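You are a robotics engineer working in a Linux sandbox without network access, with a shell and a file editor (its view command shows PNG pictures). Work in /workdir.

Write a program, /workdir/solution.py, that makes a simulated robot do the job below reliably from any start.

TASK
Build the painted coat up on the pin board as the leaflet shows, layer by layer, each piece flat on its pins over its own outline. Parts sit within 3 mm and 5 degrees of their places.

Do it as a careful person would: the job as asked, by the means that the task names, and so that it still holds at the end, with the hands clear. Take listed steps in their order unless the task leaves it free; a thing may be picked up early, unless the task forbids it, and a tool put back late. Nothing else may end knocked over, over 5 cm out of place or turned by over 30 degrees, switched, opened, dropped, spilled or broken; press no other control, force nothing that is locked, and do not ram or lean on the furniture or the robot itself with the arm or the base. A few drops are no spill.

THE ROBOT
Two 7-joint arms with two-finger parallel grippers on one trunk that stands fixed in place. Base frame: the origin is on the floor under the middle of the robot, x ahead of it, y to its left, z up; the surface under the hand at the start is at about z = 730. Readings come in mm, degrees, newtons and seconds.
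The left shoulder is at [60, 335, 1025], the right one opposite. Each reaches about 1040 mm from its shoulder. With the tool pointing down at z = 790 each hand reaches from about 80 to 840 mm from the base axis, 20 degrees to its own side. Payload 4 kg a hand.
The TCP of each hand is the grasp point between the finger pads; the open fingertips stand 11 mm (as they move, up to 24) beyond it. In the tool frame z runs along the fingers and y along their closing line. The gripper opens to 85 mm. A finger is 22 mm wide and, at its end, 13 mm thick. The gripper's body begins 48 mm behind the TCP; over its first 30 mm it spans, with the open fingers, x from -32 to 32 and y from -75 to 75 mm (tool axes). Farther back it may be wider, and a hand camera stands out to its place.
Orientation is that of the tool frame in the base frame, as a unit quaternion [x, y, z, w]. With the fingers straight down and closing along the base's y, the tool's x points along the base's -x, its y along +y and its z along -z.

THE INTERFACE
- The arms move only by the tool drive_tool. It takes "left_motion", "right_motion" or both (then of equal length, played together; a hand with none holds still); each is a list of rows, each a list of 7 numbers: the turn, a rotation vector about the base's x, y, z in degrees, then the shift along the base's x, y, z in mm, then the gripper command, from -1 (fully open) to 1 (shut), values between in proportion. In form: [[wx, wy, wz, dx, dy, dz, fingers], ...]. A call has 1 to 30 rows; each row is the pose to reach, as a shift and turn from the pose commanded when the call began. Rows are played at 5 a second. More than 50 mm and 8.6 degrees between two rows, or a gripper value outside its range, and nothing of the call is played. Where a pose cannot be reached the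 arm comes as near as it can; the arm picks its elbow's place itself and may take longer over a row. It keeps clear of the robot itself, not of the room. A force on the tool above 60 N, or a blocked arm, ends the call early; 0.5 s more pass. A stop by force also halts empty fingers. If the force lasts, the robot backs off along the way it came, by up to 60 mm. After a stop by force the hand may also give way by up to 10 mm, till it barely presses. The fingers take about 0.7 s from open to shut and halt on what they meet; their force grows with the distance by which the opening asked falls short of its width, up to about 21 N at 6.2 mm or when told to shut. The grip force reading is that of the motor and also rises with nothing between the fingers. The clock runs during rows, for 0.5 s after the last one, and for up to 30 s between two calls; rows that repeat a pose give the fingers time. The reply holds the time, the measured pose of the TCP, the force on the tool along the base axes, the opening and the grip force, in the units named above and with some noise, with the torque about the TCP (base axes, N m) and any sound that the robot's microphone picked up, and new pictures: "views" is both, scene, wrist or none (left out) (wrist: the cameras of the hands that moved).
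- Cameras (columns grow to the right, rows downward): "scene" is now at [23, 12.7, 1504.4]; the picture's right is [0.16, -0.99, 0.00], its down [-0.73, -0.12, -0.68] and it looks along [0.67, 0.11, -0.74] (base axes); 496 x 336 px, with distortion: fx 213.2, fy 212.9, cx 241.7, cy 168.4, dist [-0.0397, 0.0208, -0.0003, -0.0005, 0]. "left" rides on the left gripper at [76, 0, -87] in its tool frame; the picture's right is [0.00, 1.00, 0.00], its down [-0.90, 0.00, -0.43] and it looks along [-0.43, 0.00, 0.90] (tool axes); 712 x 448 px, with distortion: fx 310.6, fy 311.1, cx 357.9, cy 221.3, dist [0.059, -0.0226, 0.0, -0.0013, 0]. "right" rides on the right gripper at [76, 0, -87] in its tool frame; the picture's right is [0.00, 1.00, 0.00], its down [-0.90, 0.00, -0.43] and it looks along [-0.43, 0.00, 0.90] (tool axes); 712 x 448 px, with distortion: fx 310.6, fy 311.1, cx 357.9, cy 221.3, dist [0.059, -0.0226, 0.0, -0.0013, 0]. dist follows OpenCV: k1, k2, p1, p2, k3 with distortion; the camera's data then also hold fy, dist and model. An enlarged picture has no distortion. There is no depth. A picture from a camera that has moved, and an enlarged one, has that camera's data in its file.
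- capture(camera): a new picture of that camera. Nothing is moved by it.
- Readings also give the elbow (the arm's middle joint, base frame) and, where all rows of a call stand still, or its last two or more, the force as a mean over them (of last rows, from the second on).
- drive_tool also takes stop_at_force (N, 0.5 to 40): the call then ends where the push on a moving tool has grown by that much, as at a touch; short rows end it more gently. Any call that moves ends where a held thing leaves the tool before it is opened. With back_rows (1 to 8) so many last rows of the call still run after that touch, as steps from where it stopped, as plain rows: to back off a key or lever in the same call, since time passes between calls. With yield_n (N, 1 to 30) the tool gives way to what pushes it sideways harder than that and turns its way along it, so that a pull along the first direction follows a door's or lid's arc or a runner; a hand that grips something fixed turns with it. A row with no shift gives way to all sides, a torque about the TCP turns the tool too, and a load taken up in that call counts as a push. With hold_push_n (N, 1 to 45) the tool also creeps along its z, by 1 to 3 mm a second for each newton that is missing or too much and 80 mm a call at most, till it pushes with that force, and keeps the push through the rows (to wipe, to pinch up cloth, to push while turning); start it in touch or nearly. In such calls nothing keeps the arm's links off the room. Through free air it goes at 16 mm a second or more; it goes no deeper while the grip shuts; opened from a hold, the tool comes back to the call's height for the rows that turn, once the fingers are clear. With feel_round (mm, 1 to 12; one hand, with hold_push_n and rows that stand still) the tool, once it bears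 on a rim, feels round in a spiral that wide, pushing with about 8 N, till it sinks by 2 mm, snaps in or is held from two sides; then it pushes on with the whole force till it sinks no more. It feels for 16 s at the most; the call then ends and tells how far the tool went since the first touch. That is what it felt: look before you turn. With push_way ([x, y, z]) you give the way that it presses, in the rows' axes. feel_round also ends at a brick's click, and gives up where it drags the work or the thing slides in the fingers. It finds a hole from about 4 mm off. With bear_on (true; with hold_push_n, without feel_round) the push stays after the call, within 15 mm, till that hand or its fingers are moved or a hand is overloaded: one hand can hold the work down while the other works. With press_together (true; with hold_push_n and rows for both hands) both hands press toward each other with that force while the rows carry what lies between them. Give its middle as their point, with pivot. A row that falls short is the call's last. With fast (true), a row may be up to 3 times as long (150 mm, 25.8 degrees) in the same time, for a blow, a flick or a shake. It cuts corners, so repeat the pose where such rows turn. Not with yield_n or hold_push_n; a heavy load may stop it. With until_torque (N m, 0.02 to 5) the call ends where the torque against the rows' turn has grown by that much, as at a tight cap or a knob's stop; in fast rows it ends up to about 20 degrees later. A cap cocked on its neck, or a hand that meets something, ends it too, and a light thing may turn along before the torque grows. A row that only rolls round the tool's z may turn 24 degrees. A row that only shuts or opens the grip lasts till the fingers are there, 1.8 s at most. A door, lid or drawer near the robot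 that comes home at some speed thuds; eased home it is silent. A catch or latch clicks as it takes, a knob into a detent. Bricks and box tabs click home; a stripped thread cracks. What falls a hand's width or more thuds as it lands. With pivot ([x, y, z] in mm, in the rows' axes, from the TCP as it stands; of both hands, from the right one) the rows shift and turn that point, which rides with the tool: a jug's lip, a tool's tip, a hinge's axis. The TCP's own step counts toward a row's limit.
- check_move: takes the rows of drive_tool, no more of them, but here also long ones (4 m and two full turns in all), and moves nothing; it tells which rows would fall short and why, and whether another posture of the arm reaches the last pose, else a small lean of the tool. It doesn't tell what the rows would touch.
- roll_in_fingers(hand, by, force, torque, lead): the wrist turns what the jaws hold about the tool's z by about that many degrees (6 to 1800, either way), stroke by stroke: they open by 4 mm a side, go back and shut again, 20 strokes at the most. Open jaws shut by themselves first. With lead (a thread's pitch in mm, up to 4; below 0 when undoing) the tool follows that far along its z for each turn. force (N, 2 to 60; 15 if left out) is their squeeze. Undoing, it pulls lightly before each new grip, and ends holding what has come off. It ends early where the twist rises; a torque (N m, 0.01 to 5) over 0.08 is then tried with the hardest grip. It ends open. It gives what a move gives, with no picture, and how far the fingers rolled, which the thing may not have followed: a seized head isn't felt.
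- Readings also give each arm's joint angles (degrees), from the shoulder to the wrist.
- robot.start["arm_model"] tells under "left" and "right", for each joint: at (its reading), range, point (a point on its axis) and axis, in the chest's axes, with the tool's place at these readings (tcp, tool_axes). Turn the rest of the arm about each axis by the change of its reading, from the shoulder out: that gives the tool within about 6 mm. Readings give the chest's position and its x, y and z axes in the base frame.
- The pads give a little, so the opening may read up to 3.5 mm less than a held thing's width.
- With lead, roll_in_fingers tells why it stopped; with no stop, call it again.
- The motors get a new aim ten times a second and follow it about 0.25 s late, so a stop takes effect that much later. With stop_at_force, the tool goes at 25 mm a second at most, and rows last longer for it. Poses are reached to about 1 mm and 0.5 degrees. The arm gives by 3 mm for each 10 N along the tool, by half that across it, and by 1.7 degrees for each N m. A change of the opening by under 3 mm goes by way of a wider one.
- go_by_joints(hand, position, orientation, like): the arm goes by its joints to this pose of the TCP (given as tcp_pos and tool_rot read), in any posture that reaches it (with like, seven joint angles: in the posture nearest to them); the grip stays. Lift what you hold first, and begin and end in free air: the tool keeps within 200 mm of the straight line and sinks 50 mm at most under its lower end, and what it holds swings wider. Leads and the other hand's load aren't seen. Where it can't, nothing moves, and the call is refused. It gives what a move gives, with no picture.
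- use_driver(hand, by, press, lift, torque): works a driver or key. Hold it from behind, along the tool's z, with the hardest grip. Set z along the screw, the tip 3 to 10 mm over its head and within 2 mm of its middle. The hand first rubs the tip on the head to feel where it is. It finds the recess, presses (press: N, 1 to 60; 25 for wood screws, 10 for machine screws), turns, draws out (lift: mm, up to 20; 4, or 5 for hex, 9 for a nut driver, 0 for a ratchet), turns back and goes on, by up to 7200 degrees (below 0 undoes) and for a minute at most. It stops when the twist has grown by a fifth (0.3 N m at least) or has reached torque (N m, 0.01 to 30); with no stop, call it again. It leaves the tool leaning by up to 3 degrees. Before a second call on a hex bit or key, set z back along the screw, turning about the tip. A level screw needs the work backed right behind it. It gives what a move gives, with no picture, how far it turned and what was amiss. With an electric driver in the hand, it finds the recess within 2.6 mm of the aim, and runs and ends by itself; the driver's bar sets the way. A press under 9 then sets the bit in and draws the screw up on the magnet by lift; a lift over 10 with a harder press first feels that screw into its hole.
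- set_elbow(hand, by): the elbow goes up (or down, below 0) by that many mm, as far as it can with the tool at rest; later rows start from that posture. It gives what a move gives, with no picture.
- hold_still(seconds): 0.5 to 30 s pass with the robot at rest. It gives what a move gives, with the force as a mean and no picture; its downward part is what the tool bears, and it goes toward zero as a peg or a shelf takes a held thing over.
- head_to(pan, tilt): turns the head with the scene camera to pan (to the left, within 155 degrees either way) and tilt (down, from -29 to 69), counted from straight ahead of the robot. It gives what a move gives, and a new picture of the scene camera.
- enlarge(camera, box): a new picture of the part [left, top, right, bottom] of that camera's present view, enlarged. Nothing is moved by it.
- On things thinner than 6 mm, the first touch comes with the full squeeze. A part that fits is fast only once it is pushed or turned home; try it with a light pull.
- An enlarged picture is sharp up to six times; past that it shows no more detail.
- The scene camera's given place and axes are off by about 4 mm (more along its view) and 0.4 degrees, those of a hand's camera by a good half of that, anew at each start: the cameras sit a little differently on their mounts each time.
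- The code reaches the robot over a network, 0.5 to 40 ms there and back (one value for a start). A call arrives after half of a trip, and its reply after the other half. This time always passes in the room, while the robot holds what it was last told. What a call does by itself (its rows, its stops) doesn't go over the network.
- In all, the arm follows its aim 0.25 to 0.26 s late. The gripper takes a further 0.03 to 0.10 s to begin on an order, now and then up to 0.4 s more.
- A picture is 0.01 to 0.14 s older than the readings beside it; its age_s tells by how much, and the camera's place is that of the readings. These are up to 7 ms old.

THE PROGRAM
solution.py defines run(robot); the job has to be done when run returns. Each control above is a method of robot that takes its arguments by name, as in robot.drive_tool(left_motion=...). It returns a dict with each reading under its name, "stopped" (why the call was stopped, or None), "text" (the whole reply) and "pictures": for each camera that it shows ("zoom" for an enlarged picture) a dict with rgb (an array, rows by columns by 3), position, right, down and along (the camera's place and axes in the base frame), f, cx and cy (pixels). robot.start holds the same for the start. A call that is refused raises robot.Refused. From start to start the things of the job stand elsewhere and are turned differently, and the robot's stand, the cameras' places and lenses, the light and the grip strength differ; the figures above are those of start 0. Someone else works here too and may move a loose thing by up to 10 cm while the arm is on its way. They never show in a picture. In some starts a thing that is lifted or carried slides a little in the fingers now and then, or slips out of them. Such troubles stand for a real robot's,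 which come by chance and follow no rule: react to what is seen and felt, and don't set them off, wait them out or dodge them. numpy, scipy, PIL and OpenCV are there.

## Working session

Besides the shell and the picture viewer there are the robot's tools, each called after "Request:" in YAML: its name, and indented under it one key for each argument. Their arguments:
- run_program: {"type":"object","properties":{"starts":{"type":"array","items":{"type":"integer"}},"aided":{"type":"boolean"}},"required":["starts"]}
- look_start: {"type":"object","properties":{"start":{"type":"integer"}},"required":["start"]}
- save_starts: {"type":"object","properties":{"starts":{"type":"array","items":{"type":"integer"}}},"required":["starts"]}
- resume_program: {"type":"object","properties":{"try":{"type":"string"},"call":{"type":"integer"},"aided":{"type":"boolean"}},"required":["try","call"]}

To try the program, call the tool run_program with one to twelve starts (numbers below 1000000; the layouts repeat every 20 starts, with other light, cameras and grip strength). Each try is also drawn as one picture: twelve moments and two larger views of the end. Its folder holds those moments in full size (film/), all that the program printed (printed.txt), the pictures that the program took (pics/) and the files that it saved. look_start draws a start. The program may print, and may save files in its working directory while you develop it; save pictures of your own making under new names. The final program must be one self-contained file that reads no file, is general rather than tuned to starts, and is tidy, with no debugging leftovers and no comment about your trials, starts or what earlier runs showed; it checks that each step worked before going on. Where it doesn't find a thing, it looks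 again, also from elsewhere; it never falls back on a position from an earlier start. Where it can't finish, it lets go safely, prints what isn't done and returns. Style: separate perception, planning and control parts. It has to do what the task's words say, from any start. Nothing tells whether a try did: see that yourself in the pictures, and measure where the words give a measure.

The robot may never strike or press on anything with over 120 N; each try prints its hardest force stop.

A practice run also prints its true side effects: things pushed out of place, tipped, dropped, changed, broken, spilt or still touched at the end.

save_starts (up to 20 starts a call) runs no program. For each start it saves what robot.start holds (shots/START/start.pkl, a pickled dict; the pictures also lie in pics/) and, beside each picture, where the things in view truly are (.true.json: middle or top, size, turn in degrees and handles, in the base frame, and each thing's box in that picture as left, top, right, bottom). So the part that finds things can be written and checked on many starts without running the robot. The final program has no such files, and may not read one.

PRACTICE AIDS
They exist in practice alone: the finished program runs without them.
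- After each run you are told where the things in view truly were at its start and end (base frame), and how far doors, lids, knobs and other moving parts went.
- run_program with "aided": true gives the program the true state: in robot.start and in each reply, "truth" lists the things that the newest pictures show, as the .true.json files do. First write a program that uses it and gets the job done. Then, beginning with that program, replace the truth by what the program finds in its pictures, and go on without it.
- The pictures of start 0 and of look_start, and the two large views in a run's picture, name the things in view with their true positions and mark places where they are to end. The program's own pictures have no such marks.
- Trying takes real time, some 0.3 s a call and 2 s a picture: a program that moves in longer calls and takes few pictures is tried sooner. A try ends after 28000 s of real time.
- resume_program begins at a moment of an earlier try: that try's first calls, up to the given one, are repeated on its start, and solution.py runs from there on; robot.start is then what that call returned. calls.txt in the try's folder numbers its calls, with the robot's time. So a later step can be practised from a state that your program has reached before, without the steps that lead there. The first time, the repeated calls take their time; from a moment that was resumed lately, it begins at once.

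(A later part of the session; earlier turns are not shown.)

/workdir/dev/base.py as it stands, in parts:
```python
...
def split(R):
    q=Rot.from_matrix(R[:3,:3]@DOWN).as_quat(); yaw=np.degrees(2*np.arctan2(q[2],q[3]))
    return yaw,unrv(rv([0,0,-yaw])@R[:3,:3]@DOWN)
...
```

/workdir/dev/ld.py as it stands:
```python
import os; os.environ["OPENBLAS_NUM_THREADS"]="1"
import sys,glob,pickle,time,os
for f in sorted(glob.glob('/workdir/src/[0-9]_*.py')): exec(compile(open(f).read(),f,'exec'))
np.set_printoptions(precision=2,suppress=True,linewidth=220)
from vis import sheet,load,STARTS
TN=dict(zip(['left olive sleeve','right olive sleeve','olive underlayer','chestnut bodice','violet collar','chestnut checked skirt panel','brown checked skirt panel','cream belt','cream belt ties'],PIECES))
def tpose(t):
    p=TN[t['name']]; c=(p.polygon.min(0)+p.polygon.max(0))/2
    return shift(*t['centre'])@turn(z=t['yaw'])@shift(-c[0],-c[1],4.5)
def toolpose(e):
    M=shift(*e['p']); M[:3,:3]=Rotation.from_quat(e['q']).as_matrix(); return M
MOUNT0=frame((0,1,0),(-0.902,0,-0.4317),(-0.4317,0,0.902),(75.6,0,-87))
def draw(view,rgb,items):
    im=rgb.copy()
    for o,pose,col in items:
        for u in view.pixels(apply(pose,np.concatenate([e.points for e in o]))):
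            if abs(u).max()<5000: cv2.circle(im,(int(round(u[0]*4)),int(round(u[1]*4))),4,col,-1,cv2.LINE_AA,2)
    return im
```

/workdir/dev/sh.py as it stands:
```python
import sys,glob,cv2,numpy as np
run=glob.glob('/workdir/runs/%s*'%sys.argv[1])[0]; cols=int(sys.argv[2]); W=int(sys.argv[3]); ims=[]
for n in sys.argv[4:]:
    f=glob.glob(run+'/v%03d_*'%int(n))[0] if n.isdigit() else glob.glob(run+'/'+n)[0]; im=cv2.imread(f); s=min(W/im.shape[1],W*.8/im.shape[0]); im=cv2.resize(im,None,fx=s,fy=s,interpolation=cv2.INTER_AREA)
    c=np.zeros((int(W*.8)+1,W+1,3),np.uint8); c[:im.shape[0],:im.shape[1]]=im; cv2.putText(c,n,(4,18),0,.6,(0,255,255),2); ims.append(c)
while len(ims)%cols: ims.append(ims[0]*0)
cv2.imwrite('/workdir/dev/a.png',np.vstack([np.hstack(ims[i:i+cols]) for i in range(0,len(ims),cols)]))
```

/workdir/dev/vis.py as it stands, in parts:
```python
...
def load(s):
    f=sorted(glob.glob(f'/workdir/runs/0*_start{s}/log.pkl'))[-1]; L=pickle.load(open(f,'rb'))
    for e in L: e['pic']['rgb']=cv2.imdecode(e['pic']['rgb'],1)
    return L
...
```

```bash
cd /workdir/runs; grep -h -E "ENTRY|DOWN|ready|placed" 014_start2*/printed.txt | cut -c1-150 | awk '{$1=""; print}' | grep -v ready | head -120; grep -n -A32 "===== collar 0" 014_start20/printed.txt | cut -c1-190; cd ../dev; python sh.py 014_start20 2 700 45 47 49 51
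```

```text
 ENTRY left sleeve 0 11.0 True [5.92 5.54]
 DOWN left sleeve True [ 0.57 -0.16 -0.21 0.14 -0.17 -0.14]
 placed #9 left sleeve q 0.92 seen 1.00 [550.88 71.67 758.95] tilt 0.6 [ 0.35 -0.45 -0.64 -0.5 -0.14 0.08]
 ENTRY right sleeve 0 11.0 True [7.04 5.81]
 DOWN right sleeve True [ 0.49 0.14 0.01 -0.06 -0.18 -0.03]
 placed #18 right sleeve q 0.90 seen 1.00 [546.41 -10.53 758.98] tilt 0.6 [ 0.5 -0.02 0.33 0.67 -0.21 -0.02]
 ENTRY underlayer 0 29.0 True [25.17 25.19 25.05 25.1 25.01 25.05 24.97 24.99 24.78 24.86]
 ENTRY underlayer 0 20.0 True [15.53 15.77 15.16 15.74 15.13 15.65 15.01 15.26 14.71 15.59]
 DOWN underlayer True [ 0.51 0.39 0.7 0.06 -0.14 0.01]
 placed #30 underlayer q 0.53 seen 0.99 [526.15 31.94 768.23] tilt 0.2 [ 0.25 0.39 0.59 -0.14 -0.14 0.01]
 ENTRY bodice 0 11.0 True [6.82 6.72]
 DOWN bodice True [ 0. 0.71 1.15 -0.02 0.03 -0.14]
 placed #39 bodice q 0.92 seen 0.84 [572.82 33.17 777.16] tilt 0.7 [-0.53 0.37 0.38 0.5 0.43 1.01]
 ENTRY collar 0 11.0 False [10. 10.05]
 ENTRY collar 1 11.0 False [9.82 9.78]
 ENTRY collar 2 11.0 True [10.11 10.16]
 ENTRY collar 3 11.0 False [10.21 10.16]
 ENTRY collar 4 11.0 True [10.54 10.59]
 ENTRY collar 5 11.0 True [10.05 10.05]
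 ENTRY left sleeve 0 11.0 True [6.34 6.56]
 DOWN left sleeve True [ 0.18 -0.52 -0.15 -0.01 0.05 0.11]
 placed #11 left sleeve q 0.92 seen 0.90 [500.66 21.46 758.08] tilt 0.6 [ 0.38 -0.45 -0.32 -0.54 -0.01 0.03]
 ENTRY right sleeve 0 11.0 True [5.74 5.82]
 DOWN right sleeve True [-0.11 -0.42 0.19 -0.09 -0.07 0.03]
 placed #20 right sleeve q 0.92 seen 1.00 [495.84 -61.11 758.13] tilt 0.5 [ 0.17 -0.39 0.08 0.57 -0.25 -0.02]
 ENTRY underlayer 0 29.0 True [24.67 24.7 24.58 24.67 24.56 24.65 24.54 24.57 24.44 24.58]
 ENTRY underlayer 0 20.0 True [14.92 15.04 14.8 15.07 14.8 15.05 14.77 14.88 14.72 15.12]
 DOWN underlayer True [ 0.03 0.08 0.45 -0.17 -0.11 0. ]
 placed #32 underlayer q 0.54 seen 1.00 [476.02 -18.78 766.98] tilt 0.2 [-0. -0.18 0.36 0.13 -0.12 -0.01]
 ENTRY bodice 0 11.0 True [5.79 5.88]
 DOWN bodice True [ 0.11 -0.09 1.27 0.02 -0.11 -0.01]
 placed #41 bodice q 0.92 seen 0.85 [522.87 -17.4 777.26] tilt 0.7 [ 0.27 0.17 1.11 0.6 0.2 -0.07]
 ENTRY collar 0 11.0 False [10.27 10.22]
 ENTRY collar 1 11.0 False [8.5 8.49]
 ENTRY collar 2 11.0 False [8.57 8.63]
 ENTRY collar 3 11.0 True [10.65 10.55]
 ENTRY collar 4 11.0 True [6.06 6.01]
 DOWN collar True [ 0.12 -0.56 -0.17 0.21 -0.26 0.04]
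 placed #62 collar q 0.93 seen 1.00 [569.15 -26.64 776.5 ] tilt 0.8 [-0.01 0.64 0.18 0.7 0.22 -0.15]
 ENTRY chestnut skirt panel 0 20.0 True [14.19 14.18 14.19 14.15]
 ENTRY chestnut skirt panel 0 11.0 True [6.44 6.39 6.41 6.15]
 DOWN chestnut skirt panel True [-0.09 -0.03 0.47 -0.08 -0.15 -0.07]
 placed #74 chestnut skirt panel q 0.86 seen 1.00 [443.89 3.18 776.25] tilt 0.3 [-0.09 -0.03 0.25 -0.38 -0.07 -0.01]
 ENTRY brown skirt panel 0 20.0 True [15.3 15.03]
 ENTRY brown skirt panel 0 11.0 True [7.16 6.15]
 DOWN brown skirt panel True [-0.37 0.48 0.23 0.1 -0.23 0.11]
 placed #87 brown skirt panel q 0.92 seen 0.74 [441. -38.53 775.9 ] tilt 0.4 [-0.37 0.73 -0.03 0.19 -0.29 -0.09]
 ENTRY belt 0 11.0 True [5.19 4.83]
 DOWN belt True [-0.34 0.16 0.11 -0.05 0.04 0.18]
 placed #96 belt q 0.98 seen 1.00 [504.35 -19.43 786. ] tilt 0.4 [-0.13 -0.09 0.86 0.19 0.36 -0.16]
 ENTRY belt ties 0 11.0 True [6.39 6.32]
 DOWN belt ties True [ 0.73 -0.01 0.87 -0.16 -0.18 -0.08]
 placed #105 belt ties q 0.95 seen 1.00 [461.51 -6.28 785.93] tilt 0.4 [ 0.38 -0.07 1.01 0.19 -0.35 0.23]
 ENTRY left sleeve 0 11.0 True [6.87 6.75]
 DOWN left sleeve True [ 0.18 -0.2 -0.35 0.17 0.26 0.14]
 placed #9 left sleeve q 0.93 seen 0.98 [500.56 121.44 758.08] tilt 0.4 [ 0.18 -0.14 -0.65 -0.35 -0.11 0.18]
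 ENTRY right sleeve 0 11.0 False [11.16 10.79]
 ENTRY right sleeve 1 11.0 False [11.29 10.92]
 ENTRY right sleeve 2 11.0 False [11.14 10.84]
 ENTRY right sleeve 3 11.0 False [11.45 11.09]
 ENTRY right sleeve 4 11.0 True [6.01 5.75]
 DOWN right sleeve True [-0.03 -0.25 0.5 -0.22 -0.17 0.09]
 placed #34 right sleeve q 0.90 seen 1.00 [495.54 39.11 758.39] tilt 0.5 [ 0.18 0.28 0.41 0.5 -0.02 -0. ]
 ENTRY underlayer 0 29.0 True [23.11 23.12 22.92 22.95 22.85 22.88 22.78 22.8 22.45 22.52]
 ENTRY underlayer 0 20.0 True [14.67 14.68 14.7 14.74 14.73 14.76 14.74 14.76 14.84 14.89]
 DOWN underlayer True [ 0.05 0.02 0.1 0.05 -0.05 -0.14]
 placed #46 underlayer q 0.46 seen 0.79 [475.55 81.04 767.33] tilt 0.3 [-0.1 0.05 0.5 -0.07 0.22 -0.22]
 ENTRY bodice 0 11.0 False [10.33 10.39]
 ENTRY bodice 1 11.0 True [6.8 6.62]
 DOWN bodice True [-0.07 -0.48 1.04 -0.01 0.07 0.1 ]
 placed #58 bodice q 0.93 seen 0.85 [522.75 81.64 776.57] tilt 0.8 [ 0.34 -0.55 0.62 0.55 0.3 0.11]
 ENTRY collar 0 11.0 True [10.15 10.14]
 ENTRY collar 1 11.0 False [10.34 10.37]
 ENTRY collar 2 11.0 False [10.19 10.22]
 ENTRY collar 3 11.0 False [9.94 9.97]
 ENTRY collar 4 11.0 False [10.21 10.23]
 ENTRY collar 5 11.0 False [10.17 10.2 ]
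 ENTRY left sleeve 0 11.0 True [6.07 5.96]
 DOWN left sleeve True [-0.1 -0.26 -0.35 -0.06 -0.08 -0.36]
 placed #9 left sleeve q 0.88 seen 1.00 [600.82 21.88 757.57] tilt 0.6 [ 0.42 -0.23 -0.82 -0.48 -0.16 -0.33]
 ENTRY right sleeve 0 11.0 True [6.53 6.75]
 DOWN right sleeve True [-0.14 0.23 -0.22 0.14 0.19 -0.15]
 placed #19 right sleeve q 0.88 seen 1.00 [596.06 -60.67 758.03] tilt 1.0 [ 0.37 0.04 0.19 1.02 -0.26 -0.33]
 ENTRY underlayer 0 29.0 True [24.84 24.84 24.79 24.79 24.77 24.77 24.75 24.75 24.66 24.66]
 ENTRY underlayer 0 20.0 True [15.24 15.24 15.38 15.39 15.45 15.46 15.5 15.5 15.79 15.79]
 DOWN underlayer True [-0.79 0.07 -0.33 -0.02 0.07 0.01]
 placed #31 underlayer q 0.34 seen 0.80 [576.05 -18.82 766.05] tilt 0.8 [ 0.3 -0.28 -0.7 -0.51 0.64 -0.15]
 ENTRY bodice 0 11.0 True [6.4 6.2]
 DOWN bodice True [ 0.05 0.67 1.41 -0.04 0.15 -0.17]
 placed #40 bodice q 0.91 seen 0.83 [621.84 -17.22 776.34] tilt 0.6 [ 0.11 0.33 0.99 0.52 0.28 -0.07]
 ENTRY collar 0 11.0 False [ 9.96 10.05]
 ENTRY collar 1 11.0 False [9.41 9.51]
 ENTRY collar 2 11.0 True [5.69 5.67]
 DOWN collar True [-0.04 -0.5 0.39 0.21 -0.21 -0.19]
 placed #55 collar q 0.94 seen 1.00 [667.88 -26.87 775.83] tilt 0.1 [-0.24 -0.08 0.5 -0.06 -0.03 -0.09]
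 ENTRY chestnut skirt panel 0 20.0 True [14.05 14.11 14.08 14.43]
 ENTRY chestnut skirt panel 0 11.0 True [5.22 5.11 5.19 4.65]
 DOWN chestnut skirt panel True [-0.08 -0.01 0.18 -0.17 0.17 -0.04]
 placed #67 chestnut skirt panel q 0.85 seen 1.00 [542.07 2.94 775.25] tilt 0.5 [-1.02 -0.13 -0.34 -0.42 0.4 -0.07]
 ENTRY brown skirt panel 0 20.0 True [13.32 14.24]
 ENTRY brown skirt panel 0 11.0 True [6.73 6.45]
 DOWN brown skirt panel True [-0.1 -0.64 0.05 0.04 -0.16 -0. ]
 placed #79 brown skirt panel q 0.93 seen 0.76 [540.45 -39.09 775.8 ] tilt 0.2 [ 0.03 -0.1 0.51 0.08 -0.19 -0.06]
 ENTRY belt 0 11.0 True [6.85 7.12]
 DOWN belt True [ 0.15 0.15 1.09 0.62 -0.19 0.1 ]
 placed #88 belt q 0.67 seen 1.00 [598.15 -20.23 797.3 ] tilt 25.9 [ -5.66 -1.01 13.06 21.47 -14.45 4.29]
 ENTRY belt ties 0 11.0 True [5.57 5.59]
 DOWN belt ties True [-0.26 0.16 0.25 -0.08 0.16 -0.1 ]
 placed #97 belt ties q 0.97 seen 1.00 [560.66 -5.54 785.51] tilt 0.6 [ 0.13 0.31 0.83 0.47 -0.41 -0.24]
86:[147] ===== collar 0
87-[150] look_over {'collar': 0.86}
88-[151]    measure #40 collar q 0.99 seen 1.00 [380.99  17.76 746.51] tilt 1.3
89-[151] grasp left 28.25 5.0 3.18 [450.82 -44.69 763.26  34.65   0.17   1.28] [641.62 -29.11 793.54 212.08  -0.     0.02]
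90-[153]    measure #41 collar q 1.00 seen 1.00 [381.67  17.43 746.77] tilt 0.1
91-[159]    settle [-0.05 -0.43 -0.03 -0.04 -0.42 -0.24] 4
92-[160]    at grasp [-0.05 -0.13 -0.53 -0.11  0.16  0.33] 38.2
93-[161]    gripped 28.25 28.1
94-[163]    in_hand #42 collar q 0.95 seen 0.70 [383.36  18.66 813.1 ] tilt 0.9 [ 1.19  0.22 -1.17 -0.41 -0.7  -0.12] 28.1
95-[166]    in_hand #43 collar q 0.91 seen 0.71 [618.38  22.21 813.21] tilt 0.4 [-0.15  0.33 -0.17 -0.44  0.1   0.27] 28.1
96-[167]    board #44  q 0.90 seen 0.28 [530.42  31.37 749.64] tilt 0.2 [ 0.01  0.7  -0.13 -0.04  0.17 -0.01]
97-[170]    in_hand #45 collar q 0.92 seen 0.70 [618.88  23.85 789.58] tilt 0.3 [-0.2  -0.15  0.77 -0.03 -0.34 -0.14] 28.1
98-[171]    board #46  q 0.85 seen 0.22 [530.24  31.24 749.74] tilt 0.0 [-0.18 -0.13  0.09  0.02 -0.12 -0.01]
99-[172]    settle [-0.22 -0.24 -0.79  0.3   0.09 -0.04] 1
100-[172]    ready 11.0 0.28
101-[173] stopped stopped in row 8 (left hand): the force on the tool changed by as much as was asked; the c [-0.5, 0.0, 0.6] [621.93  23.56 804.84]
102-[174]    in_hand #47 collar q 0.92 seen 0.70 [619.81  22.95 786.71] tilt 0.4 [ 0.02 -0.52 -0.27  0.08 -0.21  0.05] 28.1
103-[174]    ENTRY collar 0 11.0 False [10.   10.05]
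104-[176]    in_hand #48 collar q 0.92 seen 0.70 [619.17  23.36 789.65] tilt 0.3 [ 0.27  0.54  0.03 -0.   -0.07 -0.01] 28.1
105-[177]    board #49  q 0.86 seen 0.23 [530.3   31.11 749.46] tilt 0.1 [ 0.06 -0.12 -0.27 -0.    0.03  0.  ]
106-[177]    settle [ 0.47  0.15  0.23 -0.35  0.03 -0.07] 0
107-[177]    ready 11.0 0.46
108-[178] stopped stopped in row 8 (left hand): the force on the tool changed by as much as was asked; the c [-3.1, 0.2, 2.1] [621.13  23.16 804.14]
109-[179]    in_hand #50 collar q 0.92 seen 0.70 [618.88  23.14 786.19] tilt 0.3 [-0.21 -0.12  0.14 -0.16 -0.01  0.07] 28.1
110-[179]    ENTRY collar 1 11.0 False [9.82 9.78]
111-[181]    in_hand #51 collar q 0.92 seen 0.71 [621.08  23.56 789.64] tilt 0.3 [ 0.02 -0.13 -0.25  0.2   0.27  0.06] 28.1
112-[182]    board #52  q 0.85 seen 0.23 [530.47  31.05 749.77] tilt 0.0 [ 0.17 -0.06  0.31 -0.01 -0.06  0.03]
113-[183]    settle [-0.12  0.09  0.56  0.17  0.18 -0.17] 1
114-[183]    ready 11.0 0.28
115-[185]    in_hand #53 collar q 0.92 seen 0.70 [619.86  22.33 786.9 ] tilt 0.7 [ 0.    0.03  0.29  0.05 -0.32 -0.16] 28.1
116-[185]    ENTRY collar 2 11.0 True [10.11 10.16]
117-[187]    in_hand #54 collar q 0.92 seen 0.71 [619.44  24.18 787.75] tilt 0.3 [-0.18  0.17 -0.36 -0.03  0.16  0.02] 28.1
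118-[188]    board #55  q 0.86 seen 0.22 [530.33  31.17 749.63] tilt 0.1 [-0.14  0.12 -0.14 -0.    0.06 -0.03]
```

View /workdir/dev/a.png

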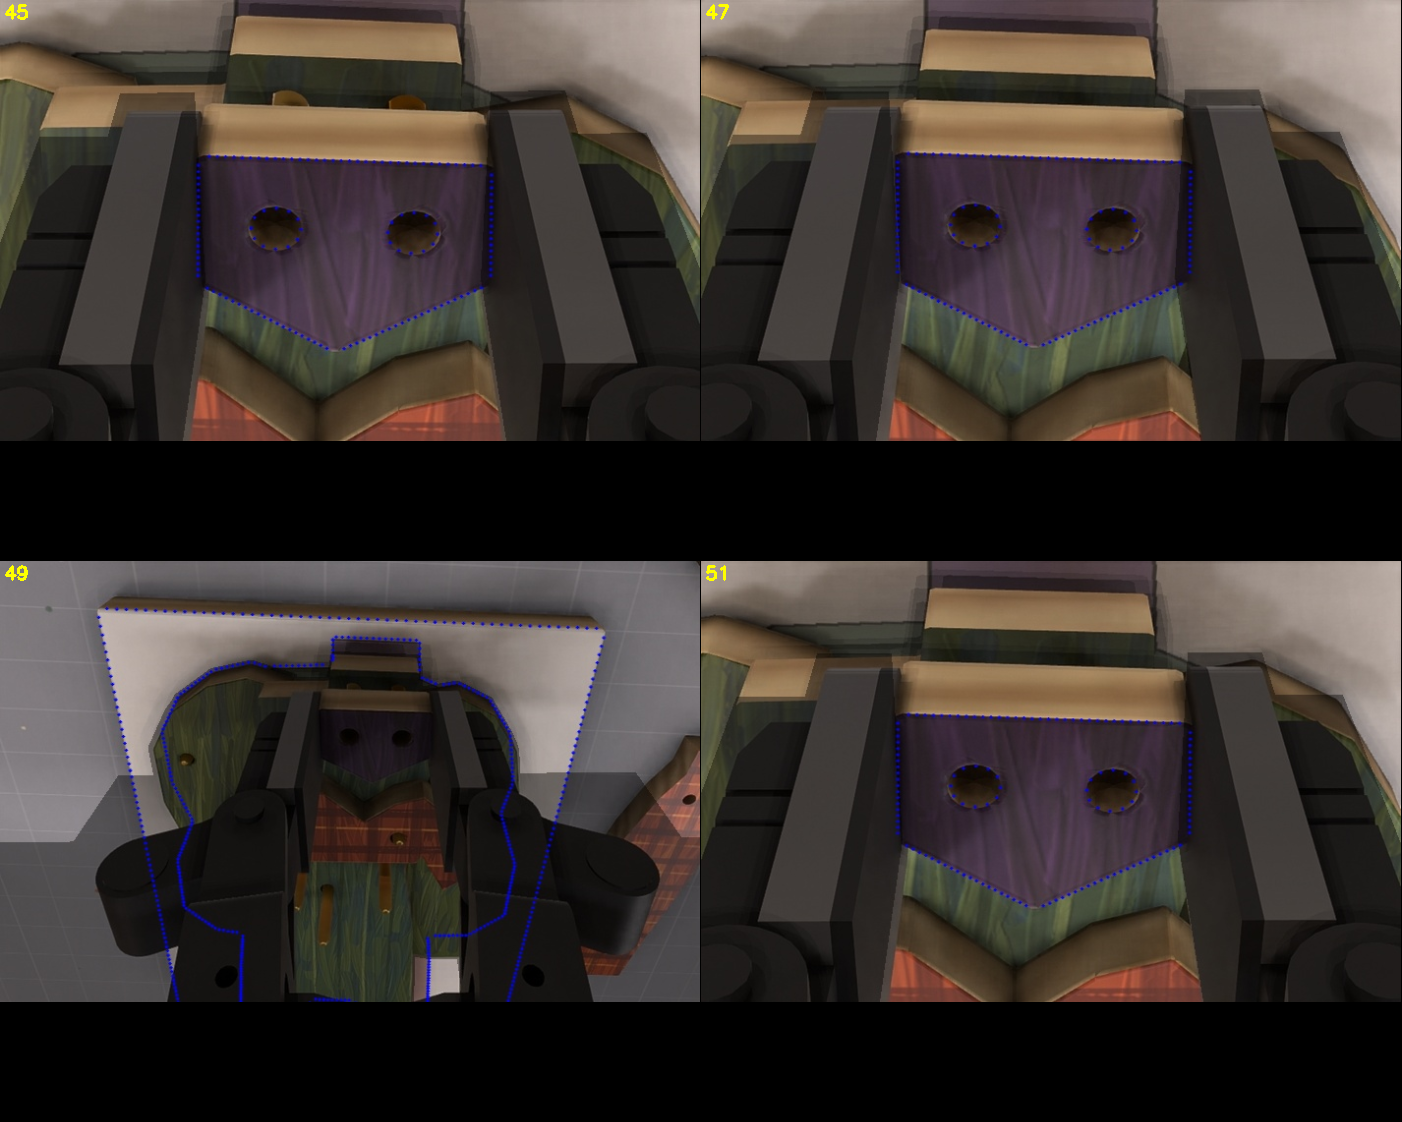

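```bash
cd /workdir/dev; cat > r2.py <<'EOF'
from ld import *
st,REC=pickle.load(open(glob.glob('/workdir/runs/%s*'%sys.argv[1])[0]+'/rec.pkl','rb'))
for i,(n,k,e) in enumerate(REC):
    if n!='drive_tool' or not int(sys.argv[2])<=i+1<int(sys.argv[3]): continue
    for h in('left','right'):
        if h+'_motion' in k:
            r=np.array(k[h+'_motion'][-1]); print(i+1,h[0],len(k[h+'_motion']),'row',np.r_[r[3:6],r[:3]],'pos',e[h+'_tcp_pos'],'F',e[h+'_ft_force'],'T',e[h+'_wrist_torque'],e[h+'_gripper_width'],e[h+'_grip_force'],k.get('stop_at_force'),bool(e['stopped']))
EOF
python r2.py 014_start20 166 210; echo; python r2.py 014_start22 55 100
```

```text
168 l 1 row [ 0.8   0.81  0.27  0.32 -0.03 -0.22] pos [621.0, 22.2, 830.8] F [0.0, 0.6, -0.4] T [0.0, 0.01, 0.0] 28.1 18.7 None False
169 l 8 row [  0.21   0.45 -23.07  -0.16  -0.07  -0.08] pos [620.7, 23.3, 806.3] F [-0.1, -0.1, -0.6] T [0.0, -0.01, 0.0] 28.1 18.4 5.0 False
172 l 1 row [ 0.34 -0.14 -0.2  -0.11  0.14  0.04] pos [621.6, 23.3, 807.7] F [0.6, 1.0, 0.4] T [0.0, -0.06, 0.02] 28.1 18.3 None False
173 l 8 row [-0.11 -0.12 -7.89  0.15  0.04 -0.02] pos [621.6, 23.1, 803.7] F [-0.5, 0.0, 0.6] T [0.04, 0.0, 0.02] 28.1 18.3 6.0 True
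175 l 4 row [-0.17  0.5   3.47  0.22  0.29 -0.09] pos [620.8, 22.8, 806.6] F [0.8, 0.2, -0.7] T [0.02, 0.0, 0.01] 28.1 18.2 None False
178 l 8 row [ 0.15 -0.25 -7.55 -0.17  0.06 -0.03] pos [620.8, 22.7, 803.0] F [-3.1, 0.2, 2.1] T [0.02, 0.06, -0.01] 28.1 18.1 6.0 True
180 l 4 row [ 0.69  0.32  3.7  -0.18 -0.19 -0.13] pos [622.9, 23.4, 806.7] F [-0.3, -0.3, -0.3] T [0.01, 0.0, 0.01] 28.1 18.1 None False
183 l 1 row [-0.71 -0.02  0.67 -0.02 -0.3   0.18] pos [621.6, 23.1, 806.8] F [-0.4, -0.1, -0.1] T [0.04, -0.02, -0.03] 28.1 18.9 None False
184 l 8 row [-0.06  0.04 -7.22  0.08  0.09 -0.08] pos [621.5, 22.2, 803.7] F [-0.4, -0.8, 4.3] T [0.06, 0.05, 0.01] 28.1 18.5 6.0 False
186 l 6 row [0.09 0.5  5.28 0.09 0.47 0.07] pos [621.4, 23.7, 804.9] F [-0.5, -0.7, -0.1] T [-0.04, -0.01, 0.0] 28.1 18.4 None False
189 l 1 row [ 0.13 -0.36  1.22 -0.14 -0.03 -0.05] pos [621.1, 23.5, 806.6] F [-0.4, 0.7, 0.1] T [-0.03, 0.02, 0.02] 28.1 18.0 None False
190 l 1 row [ 0.26 -0.21  0.3  -0.15  0.02 -0.03] pos [621.4, 24.0, 807.8] F [1.0, -0.4, 0.1] T [0.01, 0.0, 0.01] 28.1 18.3 None False
191 l 1 row [ 0.11 -0.46 -0.3   0.19  0.03 -0.03] pos [621.2, 22.8, 807.8] F [-0.3, 0.2, -0.2] T [-0.02, 0.01, 0.01] 28.1 18.2 None False
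192 l 8 row [ 0.2   0.14 -7.8   0.13  0.03 -0.03] pos [622.0, 22.5, 803.6] F [-0.6, 0.8, 2.0] T [-0.01, 0.0, 0.0] 28.1 18.5 6.0 True
194 l 4 row [-0.31  0.82  3.31 -0.22 -0.01  0.38] pos [621.5, 23.5, 806.2] F [-0.3, -1.1, -1.1] T [0.06, -0.04, 0.03] 28.1 18.6 None False
197 l 8 row [-0.47 -0.19 -7.19 -0.03  0.01  0.01] pos [621.7, 23.5, 803.5] F [0.2, 0.0, 2.9] T [0.03, 0.0, -0.03] 28.1 18.4 6.0 False
199 l 6 row [-0.24 -0.45  5.    0.2   0.35  0.02] pos [621.4, 22.5, 804.3] F [0.3, 1.1, 0.1] T [0.02, 0.01, 0.0] 28.1 18.4 None False
202 l 1 row [ 0.01  0.16  1.39 -0.1   0.01 -0.14] pos [621.7, 23.6, 806.4] F [-0.1, 0.0, -0.8] T [-0.01, 0.0, 0.01] 28.1 18.4 None False
203 l 1 row [-0.2  -0.37  0.18 -0.07 -0.01 -0.08] pos [622.1, 22.4, 806.7] F [0.3, 0.0, -0.7] T [0.0, -0.03, 0.01] 28.1 18.9 None False
204 l 1 row [-0.4   0.23  0.03  0.21 -0.   -0.08] pos [620.4, 22.3, 806.2] F [0.2, 1.2, -0.2] T [0.01, -0.02, 0.03] 28.1 18.7 None False
205 l 1 row [ 0.45  0.28  0.28 -0.07 -0.01 -0.08] pos [621.6, 22.6, 807.2] F [0.1, 0.4, -1.2] T [0.01, -0.02, 0.04] 28.1 18.6 None False
206 l 8 row [-0.16  0.13 -7.72 -0.07 -0.01 -0.08] pos [621.7, 23.4, 803.8] F [-0.4, 1.4, 5.1] T [-0.02, 0.05, 0.04] 28.1 18.6 6.0 False
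208 l 6 row [ 0.17 -0.31  5.72 -0.01 -0.01  0.21] pos [620.4, 23.4, 804.6] F [-0.3, 1.1, 0.4] T [0.03, 0.0, 0.0] 28.1 18.6 None False
209 l 2 row [-0.63  0.29 21.53  0.07  0.07  0.08] pos [620.4, 24.2, 826.4] F [0.2, 0.6, -0.7] T [0.01, -0.03, 0.01] 28.1 18.5 None False

55 l 3 row [ 0.    0.1  42.5  -0.06 -0.   -0.  ] pos [470.0, 125.7, 829.2] F [0.0, -0.1, -0.9] T [-0.01, 0.0, -0.02] 48.7 0.0 None False
57 l 14 row [  1.48 339.43  70.74  -0.62   0.25  17.43] pos [471.7, 463.8, 900.6] F [0.6, -0.6, -0.5] T [-0.01, -0.02, 0.0] 48.7 0.0 None False
60 l 28 row [ 31.1    0.59 -70.49  -2.67  11.61 139.73] pos [502.9, 464.4, 829.7] F [0.2, 0.3, -0.4] T [0.01, 0.01, 0.0] 55.7 0.0 None False
62 l 15 row [  0.2    0.08 -59.2   -0.73   0.32   0.14] pos [503.2, 464.4, 769.3] F [-0.5, 0.2, -0.4] T [-0.01, -0.03, 0.03] 55.7 0.0 5.0 False
63 l 9 row [ -0.07   0.04 -13.3    0.03   0.08  -0.09] pos [502.2, 464.8, 756.7] F [-0.3, 0.4, -0.5] T [0.02, -0.01, -0.02] 55.7 0.1 4.0 False
64 l 3 row [ 0.  0.  0.  0. -0.  0.] pos [502.3, 464.9, 757.2] F [0.5, -0.3, 0.0] T [-0.02, 0.02, -0.02] 44.5 30.9 None False
65 l 10 row [-0.16  0.13 76.47  0.01 -0.05  0.05] pos [503.1, 463.6, 832.9] F [0.7, 1.3, -0.1] T [0.02, -0.01, -0.02] 44.5 30.0 None False
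67 l 30 row [ -22.31 -424.48   -3.67    1.17  -10.98 -156.15] pos [513.7, 120.2, 830.7] F [0.1, -0.7, 0.6] T [0.03, -0.03, -0.04] 34.8 0.0 None True
68 l 1 row [ 0.  0.  0. -0.  0. -0.] pos [514.2, 121.5, 830.5] F [0.5, 0.7, -0.3] T [-0.02, 0.01, -0.01] 34.8 0.0 None False
69 r 1 row [-0.23 -0.35  0.4   0.18  0.    0.17] pos [379.1, -559.1, 980.6] F [-1.0, 1.2, -0.5] T [0.06, 0.01, -0.01] 85.3 0.0 None False
70 l 20 row [-134.34  437.37  149.79   -2.72   -2.42    3.53] pos [380.1, 557.9, 980.5] F [-0.8, -0.4, -1.2] T [-0.02, 0.01, 0.04] 34.8 0.1 None False
71 r 2 row [ 0.37  0.41 -0.6  -0.36 -0.01 -0.34] pos [379.1, -559.1, 980.6] F [0.0, 0.7, 0.6] T [0.01, 0.0, -0.01] 85.3 0.1 None False
76 l 28 row [ 166.17 -330.85  -80.56   -0.21    0.02 -138.34] pos [545.9, 227.8, 900.4] F [-0.8, 0.9, 0.2] T [-0.01, -0.04, 0.03] 34.8 0.0 None False
80 l 30 row [-12.51 -31.5  -67.43  18.31  -1.75 158.33] pos [534.3, 197.6, 832.3] F [0.1, -0.6, -0.8] T [-0.04, 0.02, 0.0] 56.5 0.0 None False
81 l 4 row [-0.47 -1.08 -2.36  0.1   0.44  5.57] pos [533.0, 195.2, 830.0] F [0.3, -0.1, -0.6] T [0.01, 0.0, 0.0] 56.5 0.0 None False
83 l 12 row [ -0.93   0.15 -47.25  -0.91  -1.67   0.06] pos [532.5, 194.9, 782.4] F [-0.2, 0.0, 0.0] T [-0.01, 0.0, 0.01] 56.5 0.1 5.0 False
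84 l 1 row [-0.24  0.23  0.33 -0.12 -0.14  0.05] pos [532.4, 195.3, 783.2] F [1.0, 0.8, 0.2] T [0.01, -0.02, -0.02] 56.5 0.0 None False
85 l 10 row [ -0.19   0.03 -14.07   0.09   0.18   0.03] pos [532.0, 195.8, 768.1] F [0.6, -0.1, -0.2] T [0.01, 0.01, 0.01] 56.5 0.0 4.0 False
86 l 3 row [0. 0. 0. 0. 0. 0.] pos [532.0, 195.8, 768.6] F [0.0, -0.2, 1.1] T [0.0, 0.01, 0.03] 45.1 26.5 None False
87 l 9 row [-0.01  0.11 66.83 -0.09  0.15 -0.01] pos [532.6, 196.6, 835.5] F [-0.7, -0.3, -0.1] T [-0.02, -0.01, 0.01] 45.1 26.2 None False
89 l 14 row [ -61.94 -160.64   -6.15   -8.44  -10.16  -61.03] pos [470.0, 35.5, 829.7] F [-0.2, 0.3, 0.8] T [-0.01, -0.01, -0.02] 44.5 25.9 None False
92 l 1 row [ 4.45  0.86 -0.67  0.09 -2.85 -0.1 ] pos [474.5, 36.7, 828.6] F [-0.2, -1.1, -0.2] T [-0.04, 0.02, -0.02] 44.5 26.6 None False
93 l 14 row [  0.15  -0.03 -40.93   0.05   0.09  -0.16] pos [475.5, 36.1, 787.7] F [0.3, -0.1, -0.6] T [-0.02, -0.01, 0.02] 44.5 26.3 5.0 False
96 l 1 row [-0.11  0.1  -0.41 -0.18  0.16 -0.13] pos [474.3, 36.1, 787.2] F [0.2, -0.4, -0.1] T [0.0, 0.02, 0.0] 44.5 25.8 None False
97 l 1 row [ 0.37  0.18  0.07 -0.1  -0.13  0.14] pos [475.5, 36.3, 787.3] F [0.2, -1.4, -0.8] T [0.0, 0.05, -0.04] 44.5 26.2 None False
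98 l 1 row [-0.23  0.08  0.02 -0.1  -0.13  0.14] pos [475.4, 36.4, 788.3] F [-0.3, 0.4, 0.1] T [-0.01, 0.03, -0.01] 44.5 26.0 None False
99 l 1 row [-0.18  0.03 -0.48 -0.04  0.15 -0.14] pos [474.8, 36.9, 787.6] F [0.2, -0.4, 0.3] T [0.01, -0.02, 0.02] 44.5 25.8 None False
```

```bash
cd /workdir; cat > solution.py <<'EOF'
import numpy as np
from scipy.spatial.transform import Rotation as R
np.set_printoptions(precision=2,suppress=True,linewidth=220)
def run(robot):
    g=1-2*18.25/85; rng=np.random.default_rng(0)
    p0=np.array(robot.start['left_tcp_pos'])+[-.22,-.24,-.8]
    def go(P,**kw):
        e=robot.drive_tool(left_motion=[[0,0,0,*map(float,p),g] for p in P],**kw); return e,np.array(e['left_tcp_pos'])-p0
    for mode in ('plain12','wiggle12','plain18'):
        for off in [(0,0),(.6,0),(-.6,0),(0,.6),(0,-.6),(1.1,0),(-1.1,0),(0,1.1),(0,-1.1)]:
            e,p=go([(0,0,0)]); t=np.r_[off,0]
            for k in range(4):
                e,p=go([(t-p)*(1 if k<1 else .5)])
                if np.hypot(*(p-t)[:2])<.4: break
            a=np.arange(1,25); P=np.c_[0*a,0*a,-a*.45]
            if 'wig' in mode: P[:,0]=.8*np.cos(a*np.pi/3); P[:,1]=.8*np.sin(a*np.pi/3); P[-1,:2]=0
            e,p2=go(P,stop_at_force=float(mode[-2:]))
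            print(mode,off,'from',p,'to',p2,e['left_ft_force'],(e['stopped'] or '')[:18])
            up=1.5+(-p2[2] if e['stopped'] else 10.8+0*p[2])-1.5
            go([(0,0,up*k/6) for k in range(1,7)])
EOF
```

```text
(no output)
```

Request:
resume_program:
  try: "014_start20"
  call: 172

```text
start 20: the program ran to its end; ended at 544 s after 157 calls; force stops 0; side effects: coat collar is still touched; picture: runs/015_start20/film.png
truly, at the start (base frame, mm): left olive sleeve middle [457.0, 379.0, 742.0], turned -45.0 degrees; right olive sleeve middle [520.0, 257.0, 742.0], turned -90.0 degrees; olive underlayer middle [520.0, 171.0, 742.0], turned -90.0 degrees; chestnut checked skirt panel middle [525.0, -90.0, 742.0], turned -91.0 degrees; brown checked skirt panel middle [624.0, -335.0, 741.0], turned 160.0 degrees; chestnut bodice middle [435.0, -359.0, 734.0], turned 162.0 degrees; violet collar middle [383.0, 17.0, 742.0], turned 77.0 degrees; cream belt ties middle [647.0, -103.0, 742.0], turned -40.0 degrees; cream belt middle [693.0, -181.0, 742.0], turned -86.0 degrees; pin board middle [530.0, 30.0, 763.0], turned -90.0 degrees; coat work mat middle [540.0, 30.0, 734.0], turned -90.0 degrees
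truly, at the end (base frame, mm): left olive sleeve middle [553.0, 73.0, 754.0], turned -90.0 degrees; right olive sleeve middle [553.0, -12.0, 754.0], turned -90.0 degrees; olive underlayer middle [536.0, 33.0, 763.0], turned -90.0 degrees; chestnut checked skirt panel middle [525.0, -90.0, 742.0], turned -91.0 degrees; brown checked skirt panel middle [624.0, -335.0, 741.0], turned 160.0 degrees; chestnut bodice middle [572.0, 33.0, 772.0], turned -90.0 degrees; violet collar middle [619.0, 25.0, 791.0], turned -89.0 degrees; cream belt ties middle [647.0, -103.0, 742.0], turned -40.0 degrees; cream belt middle [694.0, -181.0, 742.0], turned -86.0 degrees; pin board middle [532.0, 31.0, 763.0], turned -90.0 degrees; coat work mat middle [540.0, 30.0, 734.0], turned -90.0 degrees; coat leaflet middle [834.0, 1.0, 863.0], turned -92.0 degrees
plain12 (0, 0) from [-0.08  0.14 -0.8 ] to [ 0.42 -0.66 -4.9 ] [-1.1, 1.2, 8.0] 
plain12 (0.6, 0) from [ 0.32 -0.16  1.3 ] to [ 0.62 -0.46 -5.4 ] [-3.9, -0.2, 7.5] 
plain12 (-0.6, 0) from [-0.18 -0.36  0.5 ] to [ 0.32  0.34 -5.5 ] [-1.1, 0.5, 6.1] 
plain12 (0, 0.6) from [0.02 0.84 0.  ] to [ 0.32 -0.06 -5.5 ] [-2.5, -0.5, 8.7] 
plain12 (0, -0.6) from [ 0.32 -0.66  0.2 ] to [ 1.02 -1.96 -5.4 ] [-1.8, 0.7, 7.0] 
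plain12 (1.1, 0) from [ 1.32 -0.26  0.4 ] to [ 2.62 -0.66 -5.2 ] [-4.2, 3.0, 10.2] 
plain12 (-1.1, 0) from [-0.98 -0.66  0.5 ] to [-1.58 -1.26 -9.4 ] [-2.0, -0.9, -0.1] 
plain12 (0, 1.1) from [ 0.02  1.04 -1.  ] to [-0.58  1.14 -5.8 ] [-3.4, -0.2, 9.1] 
plain12 (0, -1.1) from [ 0.32 -0.86  0.6 ] to [ -1.68  -0.86 -11.4 ] [-3.5, 0.5, 1.4] 
wiggle12 (0, 0) from [ 0.32  0.34 -0.2 ] to [ -1.38  -1.66 -10.4 ] [-3.2, 1.3, 0.4] 
wiggle12 (0.6, 0) from [ 1.22 -0.06 -0.5 ] to [ 0.92 -0.66 -5.8 ] [-2.2, 1.0, 7.8] 
wiggle12 (-0.6, 0) from [-0.88  0.04  0.  ] to [ -2.08  -0.76 -11.1 ] [1.2, -0.8, -0.4] 
wiggle12 (0, 0.6) from [0.22 0.74 0.4 ] to [ 0.32  1.24 -5.6 ] [-0.1, 0.9, 7.5] 
wiggle12 (0, -0.6) from [-0.28 -0.96  1.2 ] to [-1.18 -1.86 -7.5 ] [-4.0, 1.1, 5.1] 
wiggle12 (1.1, 0) from [ 0.92 -0.06  0.  ] to [-0.78 -0.56 -7.5 ] [-5.6, 1.2, 6.1] 
wiggle12 (-1.1, 0) from [-1.08 -0.06 -0.9 ] to [ -1.28   0.34 -10.5 ] [2.0, -1.8, -0.3] 
wiggle12 (0, 1.1) from [ 0.12  1.54 -0.4 ] to [ -0.48   0.34 -10.7 ] [0.1, -2.1, -0.6] 
wiggle12 (0, -1.1) from [ 0.12 -0.86 -0.3 ] to [ -0.68  -0.46 -10.9 ] [-0.3, 2.0, 1.5] 
plain18 (0, 0) from [-0.48 -0.06  0.5 ] to [ -0.48   0.54 -10.3 ] [-0.4, 0.6, -0.6] 
plain18 (0.6, 0) from [ 0.02 -0.46  0.2 ] to [ -0.18   0.64 -11.4 ] [-3.2, -0.4, 0.4] 
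plain18 (-0.6, 0) from [-0.48  0.04 -0.8 ] to [ -0.28  -0.46 -10.5 ] [3.6, 0.4, 0.9] 
plain18 (0, 0.6) from [-0.28  0.64  0.6 ] to [-1.08  0.64 -9.7 ] [1.3, -1.4, 0.3] 
plain18 (0, -0.6) from [ 0.32 -0.46  0.8 ] to [ 0.42 -0.86 -6.8 ] [-2.6, 1.7, 6.5] 
plain18 (1.1, 0) from [1.02 0.34 0.9 ] to [ -0.28  -0.36 -10.  ] [-0.7, 0.6, 0.3] 
plain18 (-1.1, 0) from [-1.48  0.04  1.1 ] to [ -0.68   0.84 -11.6 ] [-0.3, -1.1, -0.4] 
plain18 (0, 1.1) from [0.22 1.14 0.4 ] to [ 1.22  0.84 -5.9 ] [-1.9, 0.9, 6.8] 
plain18 (0, -1.1) from [ 0.02 -0.86  1.4 ] to [ -0.08  -0.36 -11.  ] [-0.6, -0.8, -0.2]
```

```bash
cd /workdir/dev; cat > r3.py <<'EOF'
from ld import *
st,REC=pickle.load(open(glob.glob('/workdir/runs/%s*'%sys.argv[1])[0]+'/rec.pkl','rb'))
for i in sys.argv[2:]:
    n,k,e=REC[int(i)-1]; print(n,list(e)); print(e['stopped']); print('\n'.join(l for l in e['text'].split('\n') if not l.startswith(('right_','chest','left_tool','left_el'))))
EOF
python r3.py 014_start22 64 67; grep -n -B3 -A22 "right sleeve 0" ../runs/014_start22/printed.txt | cut -c1-200 | head -60; python sh.py 014_start22 2 700 12 13 14 15
```

```text
drive_tool ['stopped', 'text', 't', 'left_tcp_pos', 'left_tool_rot', 'left_ft_force', 'left_mean force', 'left_wrist_torque', 'left_gripper_width', 'left_grip_force', 'left_joint angles', 'left_elbow', 'right_tcp_pos', 'right_tool_rot', 'right_ft_force', 'right_mean force', 'right_wrist_torque', 'right_gripper_width', 'right_grip_force', 'right_joint angles', 'right_elbow', "left joints allow a turn about the tool's z of", 'chest position', 'chest axes', 'head pan, tilt', 'truth', 'pictures']
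None
t: 138.7
left_tcp_pos: [502.3, 464.9, 757.2]
left_ft_force: [0.5, -0.3, 0.0]
left_mean force: [0.03, 0.22, 0.35]
left_wrist_torque: [-0.02, 0.02, -0.02]
left_gripper_width: 44.5
left_grip_force: 30.9
left_joint angles: [7.3, 55.7, 50.7, 99.5, -56.7, 62.0, -89.1]
left joints allow a turn about the tool's z of: [360.0, -90.0]
head pan, tilt: [0.1, 54.9]
drive_tool ['stopped', 'text', 't', 'left_tcp_pos', 'left_tool_rot', 'left_ft_force', 'left_wrist_torque', 'left_gripper_width', 'left_grip_force', 'left_joint angles', 'left_elbow', 'right_tcp_pos', 'right_tool_rot', 'right_ft_force', 'right_wrist_torque', 'right_gripper_width', 'right_grip_force', 'right_joint angles', 'right_elbow', "left joints allow a turn about the tool's z of", 'chest position', 'chest axes', 'head pan, tilt', 'stopped in row 24 (left hand)', 'truth', 'pictures']
stopped in row 24 (left hand): the held thing left the tool; the commanded pose is now the measured one
t: 146.8
left_tcp_pos: [513.7, 120.2, 830.7]
left_ft_force: [0.1, -0.7, 0.6]
left_wrist_torque: [0.03, -0.03, -0.04]
left_gripper_width: 34.8
left_grip_force: 0.0
left_joint angles: [43.8, 43.7, 30.8, 89.6, -22.9, 56.6, -37.6]
left joints allow a turn about the tool's z of: [280.0, -170.0]
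head pan, tilt: [0.1, 54.9]
stopped in row 24 (left hand): the held thing left the tool; the commanded pose is now the measured one
20-[51]    ENTRY left sleeve 0 11.0 True [6.87 6.75]
21-[52]    DOWN left sleeve True [ 0.18 -0.2  -0.35  0.17  0.26  0.14]
22-[56]    placed #9 left sleeve q 0.93 seen 0.98 [500.56 121.44 758.08] tilt 0.4 [ 0.18 -0.14 -0.65 -0.35 -0.11  0.18]
23:[56] ===== right sleeve 0
24-[58] look_over {'right sleeve': 0.87}
25-[59]    measure #10 right sleeve q 0.92 seen 1.00 [484.21 466.3  741.96] tilt 9.0
26-[59] grasp left 45.22 5.0 2.47 [460.9   16.28 757.   321.06  -8.68  -2.27] [513.69 -35.65 773.54 215.69  -0.03   0.18]
27-[61]    measure #11 right sleeve q 0.91 seen 1.00 [484.39 466.19 741.44] tilt 9.7
28-[62]    settle [-0.15  0.08  1.41  0.06  0.16 -0.19] 0
29-[63]    at grasp [ 0.85 -0.32  0.01  0.17  0.14 -0.19] 55.7
30-[64]    gripped 45.22 44.5
31-[66]    in_hand #12 right sleeve q 0.90 seen 0.79 [485.1  464.68 817.52] tilt 8.0 [-0.12 -0.17  0.41  1.84 -0.37  0.67] 44.5
32-[67] stopped stopped in row 24 (left hand): the held thing left the tool; the commanded pose is now the [0.1, -0.7, 0.6] [513.31 120.02 830.41]
33-right sleeve: the left arm was stopped on its way
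34-[69] ===== right sleeve 1
35-[75] survey {'brown skirt panel': 0.95, 'chestnut skirt panel': 0.91, 'bodice': 0.89, 'underlayer': 0.88, 'collar': 0.87, 'right sleeve': 0.82, 'belt ties': 0.65, 'belt': 0.64}
36-[77] look_over {'underlayer': 0.89, 'right sleeve': 0.85}
37-[78]    measure #13 right sleeve q 0.90 seen 1.00 [539.08 220.01 751.52] tilt 13.5
38-[79]    measure #14 underlayer q 0.84 seen 1.00 [436.17 217.95 745.57] tilt 0.2
39-[79] grasp left 45.61 5.0 1.9 [492.82 -16.5  767.3  257.93 -12.81  -4.24] [507.17 -36.18 773.46 216.21  -0.03   0.18]
40-[82]    measure #15 right sleeve q 0.85 seen 0.99 [538.68 219.87 752.77] tilt 11.6
41-[84]    settle [-0.37  0.06 -0.15  0.17  0.36  0.06] 1
42-[85]    at grasp [ 0.03 -0.44  0.95  0.07  0.3   0.07] 56.5
43-[86]    gripped 45.61 45.1
44-[88]    in_hand #16 right sleeve q 0.79 seen 0.72 [538.67 220.47 819.03] tilt 12.6 [-0.64 -0.21 -0.66  0.63  0.79  0.  ] 45.1
45-[90]    in_hand #17 right sleeve q 0.89 seen 0.75 [493.81  37.93 812.71] tilt 3.0 [-1.12 -0.04 -1.41 -0.12  3.    0.07] 44.5
--
50-[100]    ready 11.0 0.81
51-[101] stopped stopped in row 7 (left hand): the force on the tool changed by as much as was asked; the c [-0.3, 0.2, 0.7] [474.91  36.02 784.71]
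52-[102]    in_hand #21 right sleeve q 0.92 seen 0.74 [499.7   39.01 769.4 ] tilt 0.3 [ 0.19  0.25 -0.19  0.03 -0.33  0.18] 44.5
53:[102]    ENTRY right sleeve 0 11.0 False [11.16 10.79]
54-[104]    in_hand #22 right sleeve q 0.92 seen 0.74 [499.08  40.02 771.19] tilt 0.4 [ 0.04 -0.16  0.14  0.04  0.01 -0.01] 44.5
55-[105]    board #23  q 0.63 seen 0.22 [483.56  80.54 749.23] tilt 0.2 [ 0.36  0.09 -0.12 -0.01 -0.02 -0.01]
56-[106]    settle [ 0.63  0.15 -0.29 -0.05  0.27 -0.  ] 1
57-[106]    ready 11.0 0.53
58-[107] stopped stopped in row 7 (left hand): the force on the tool changed by as much as was asked; the c [-0.5, -0.3, -0.2] [474.31  36.22 784.61]
59-[108]    in_hand #24 right sleeve q 0.92 seen 0.74 [499.22  38.91 769.42] tilt 0.3 [ 0.12 -0.11  0.03  0.04 -0.14  0.  ] 44.5
60-[108]    ENTRY right sleeve 1 11.0 False [11.29 10.92]
61-[110]    in_hand #25 right sleeve q 0.92 seen 0.74 [499.7   39.14 771.85] tilt 0.3 [-0.13  0.1  -0.03 -0.16  0.14  0.01] 44.5
62-[111]    board #26  q 0.65 seen 0.23 [482.85  80.67 749.14] tilt 0.1 [-0.71  0.13 -0.09  0.01  0.    0.01]
63-[112]    settle [ 0.24  0.06  0.2   0.08 -0.31  0.  ] 1
64-[112]    ready 11.0 0.38
65-[113] stopped stopped in row 7 (left hand): the force on the tool changed by as much as was asked; the c [-0.1, 1.1, 0.3] [473.81  36.02 784.51]
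66-[114]    in_hand #27 right sleeve q 0.92 seen 0.74 [498.42  38.72 769.2 ] tilt 0.3 [-0.08 -0.12  0.05  0.02 -0.44  0.07] 44.5
67-[114]    ENTRY right sleeve 2 11.0 False [11.14 10.84]
68-[116]    in_hand #28 right sleeve q 0.92 seen 0.74 [498.19  39.92 771.72] tilt 0.3 [-0.13  0.17  0.3   0.01  0.02  0.  ] 44.5
69-[117]    board #29  q 0.64 seen 0.23 [481.55  80.58 749.02] tilt 0.1 [-1.3  -0.1  -0.12  0.03  0.01  0.03]
70-[120]    settle [-0.01 -0.18  0.29 -0.38  0.13 -0.16] 3
71-[120]    ready 11.0 0.52
72-[121] stopped stopped in row 7 (left hand): the force on the tool changed by as much as was asked; the c [0.4, 0.9, 0.4] [472.81  36.02 784.51]
73-[122]    in_hand #30 right sleeve q 0.92 seen 0.74 [497.48  39.17 769.41] tilt 0.3 [ 0.22  0.1  -0.06  0.   -0.12 -0.06] 44.5
74-[122]    ENTRY right sleeve 3 11.0 False [11.45 11.09]
75-[124]    in_hand #31 right sleeve q 0.92 seen 0.73 [497.6   39.07 771.16] tilt 0.3 [-0.23 -0.18  0.03 -0.   -0.08 -0.  ] 44.5
```

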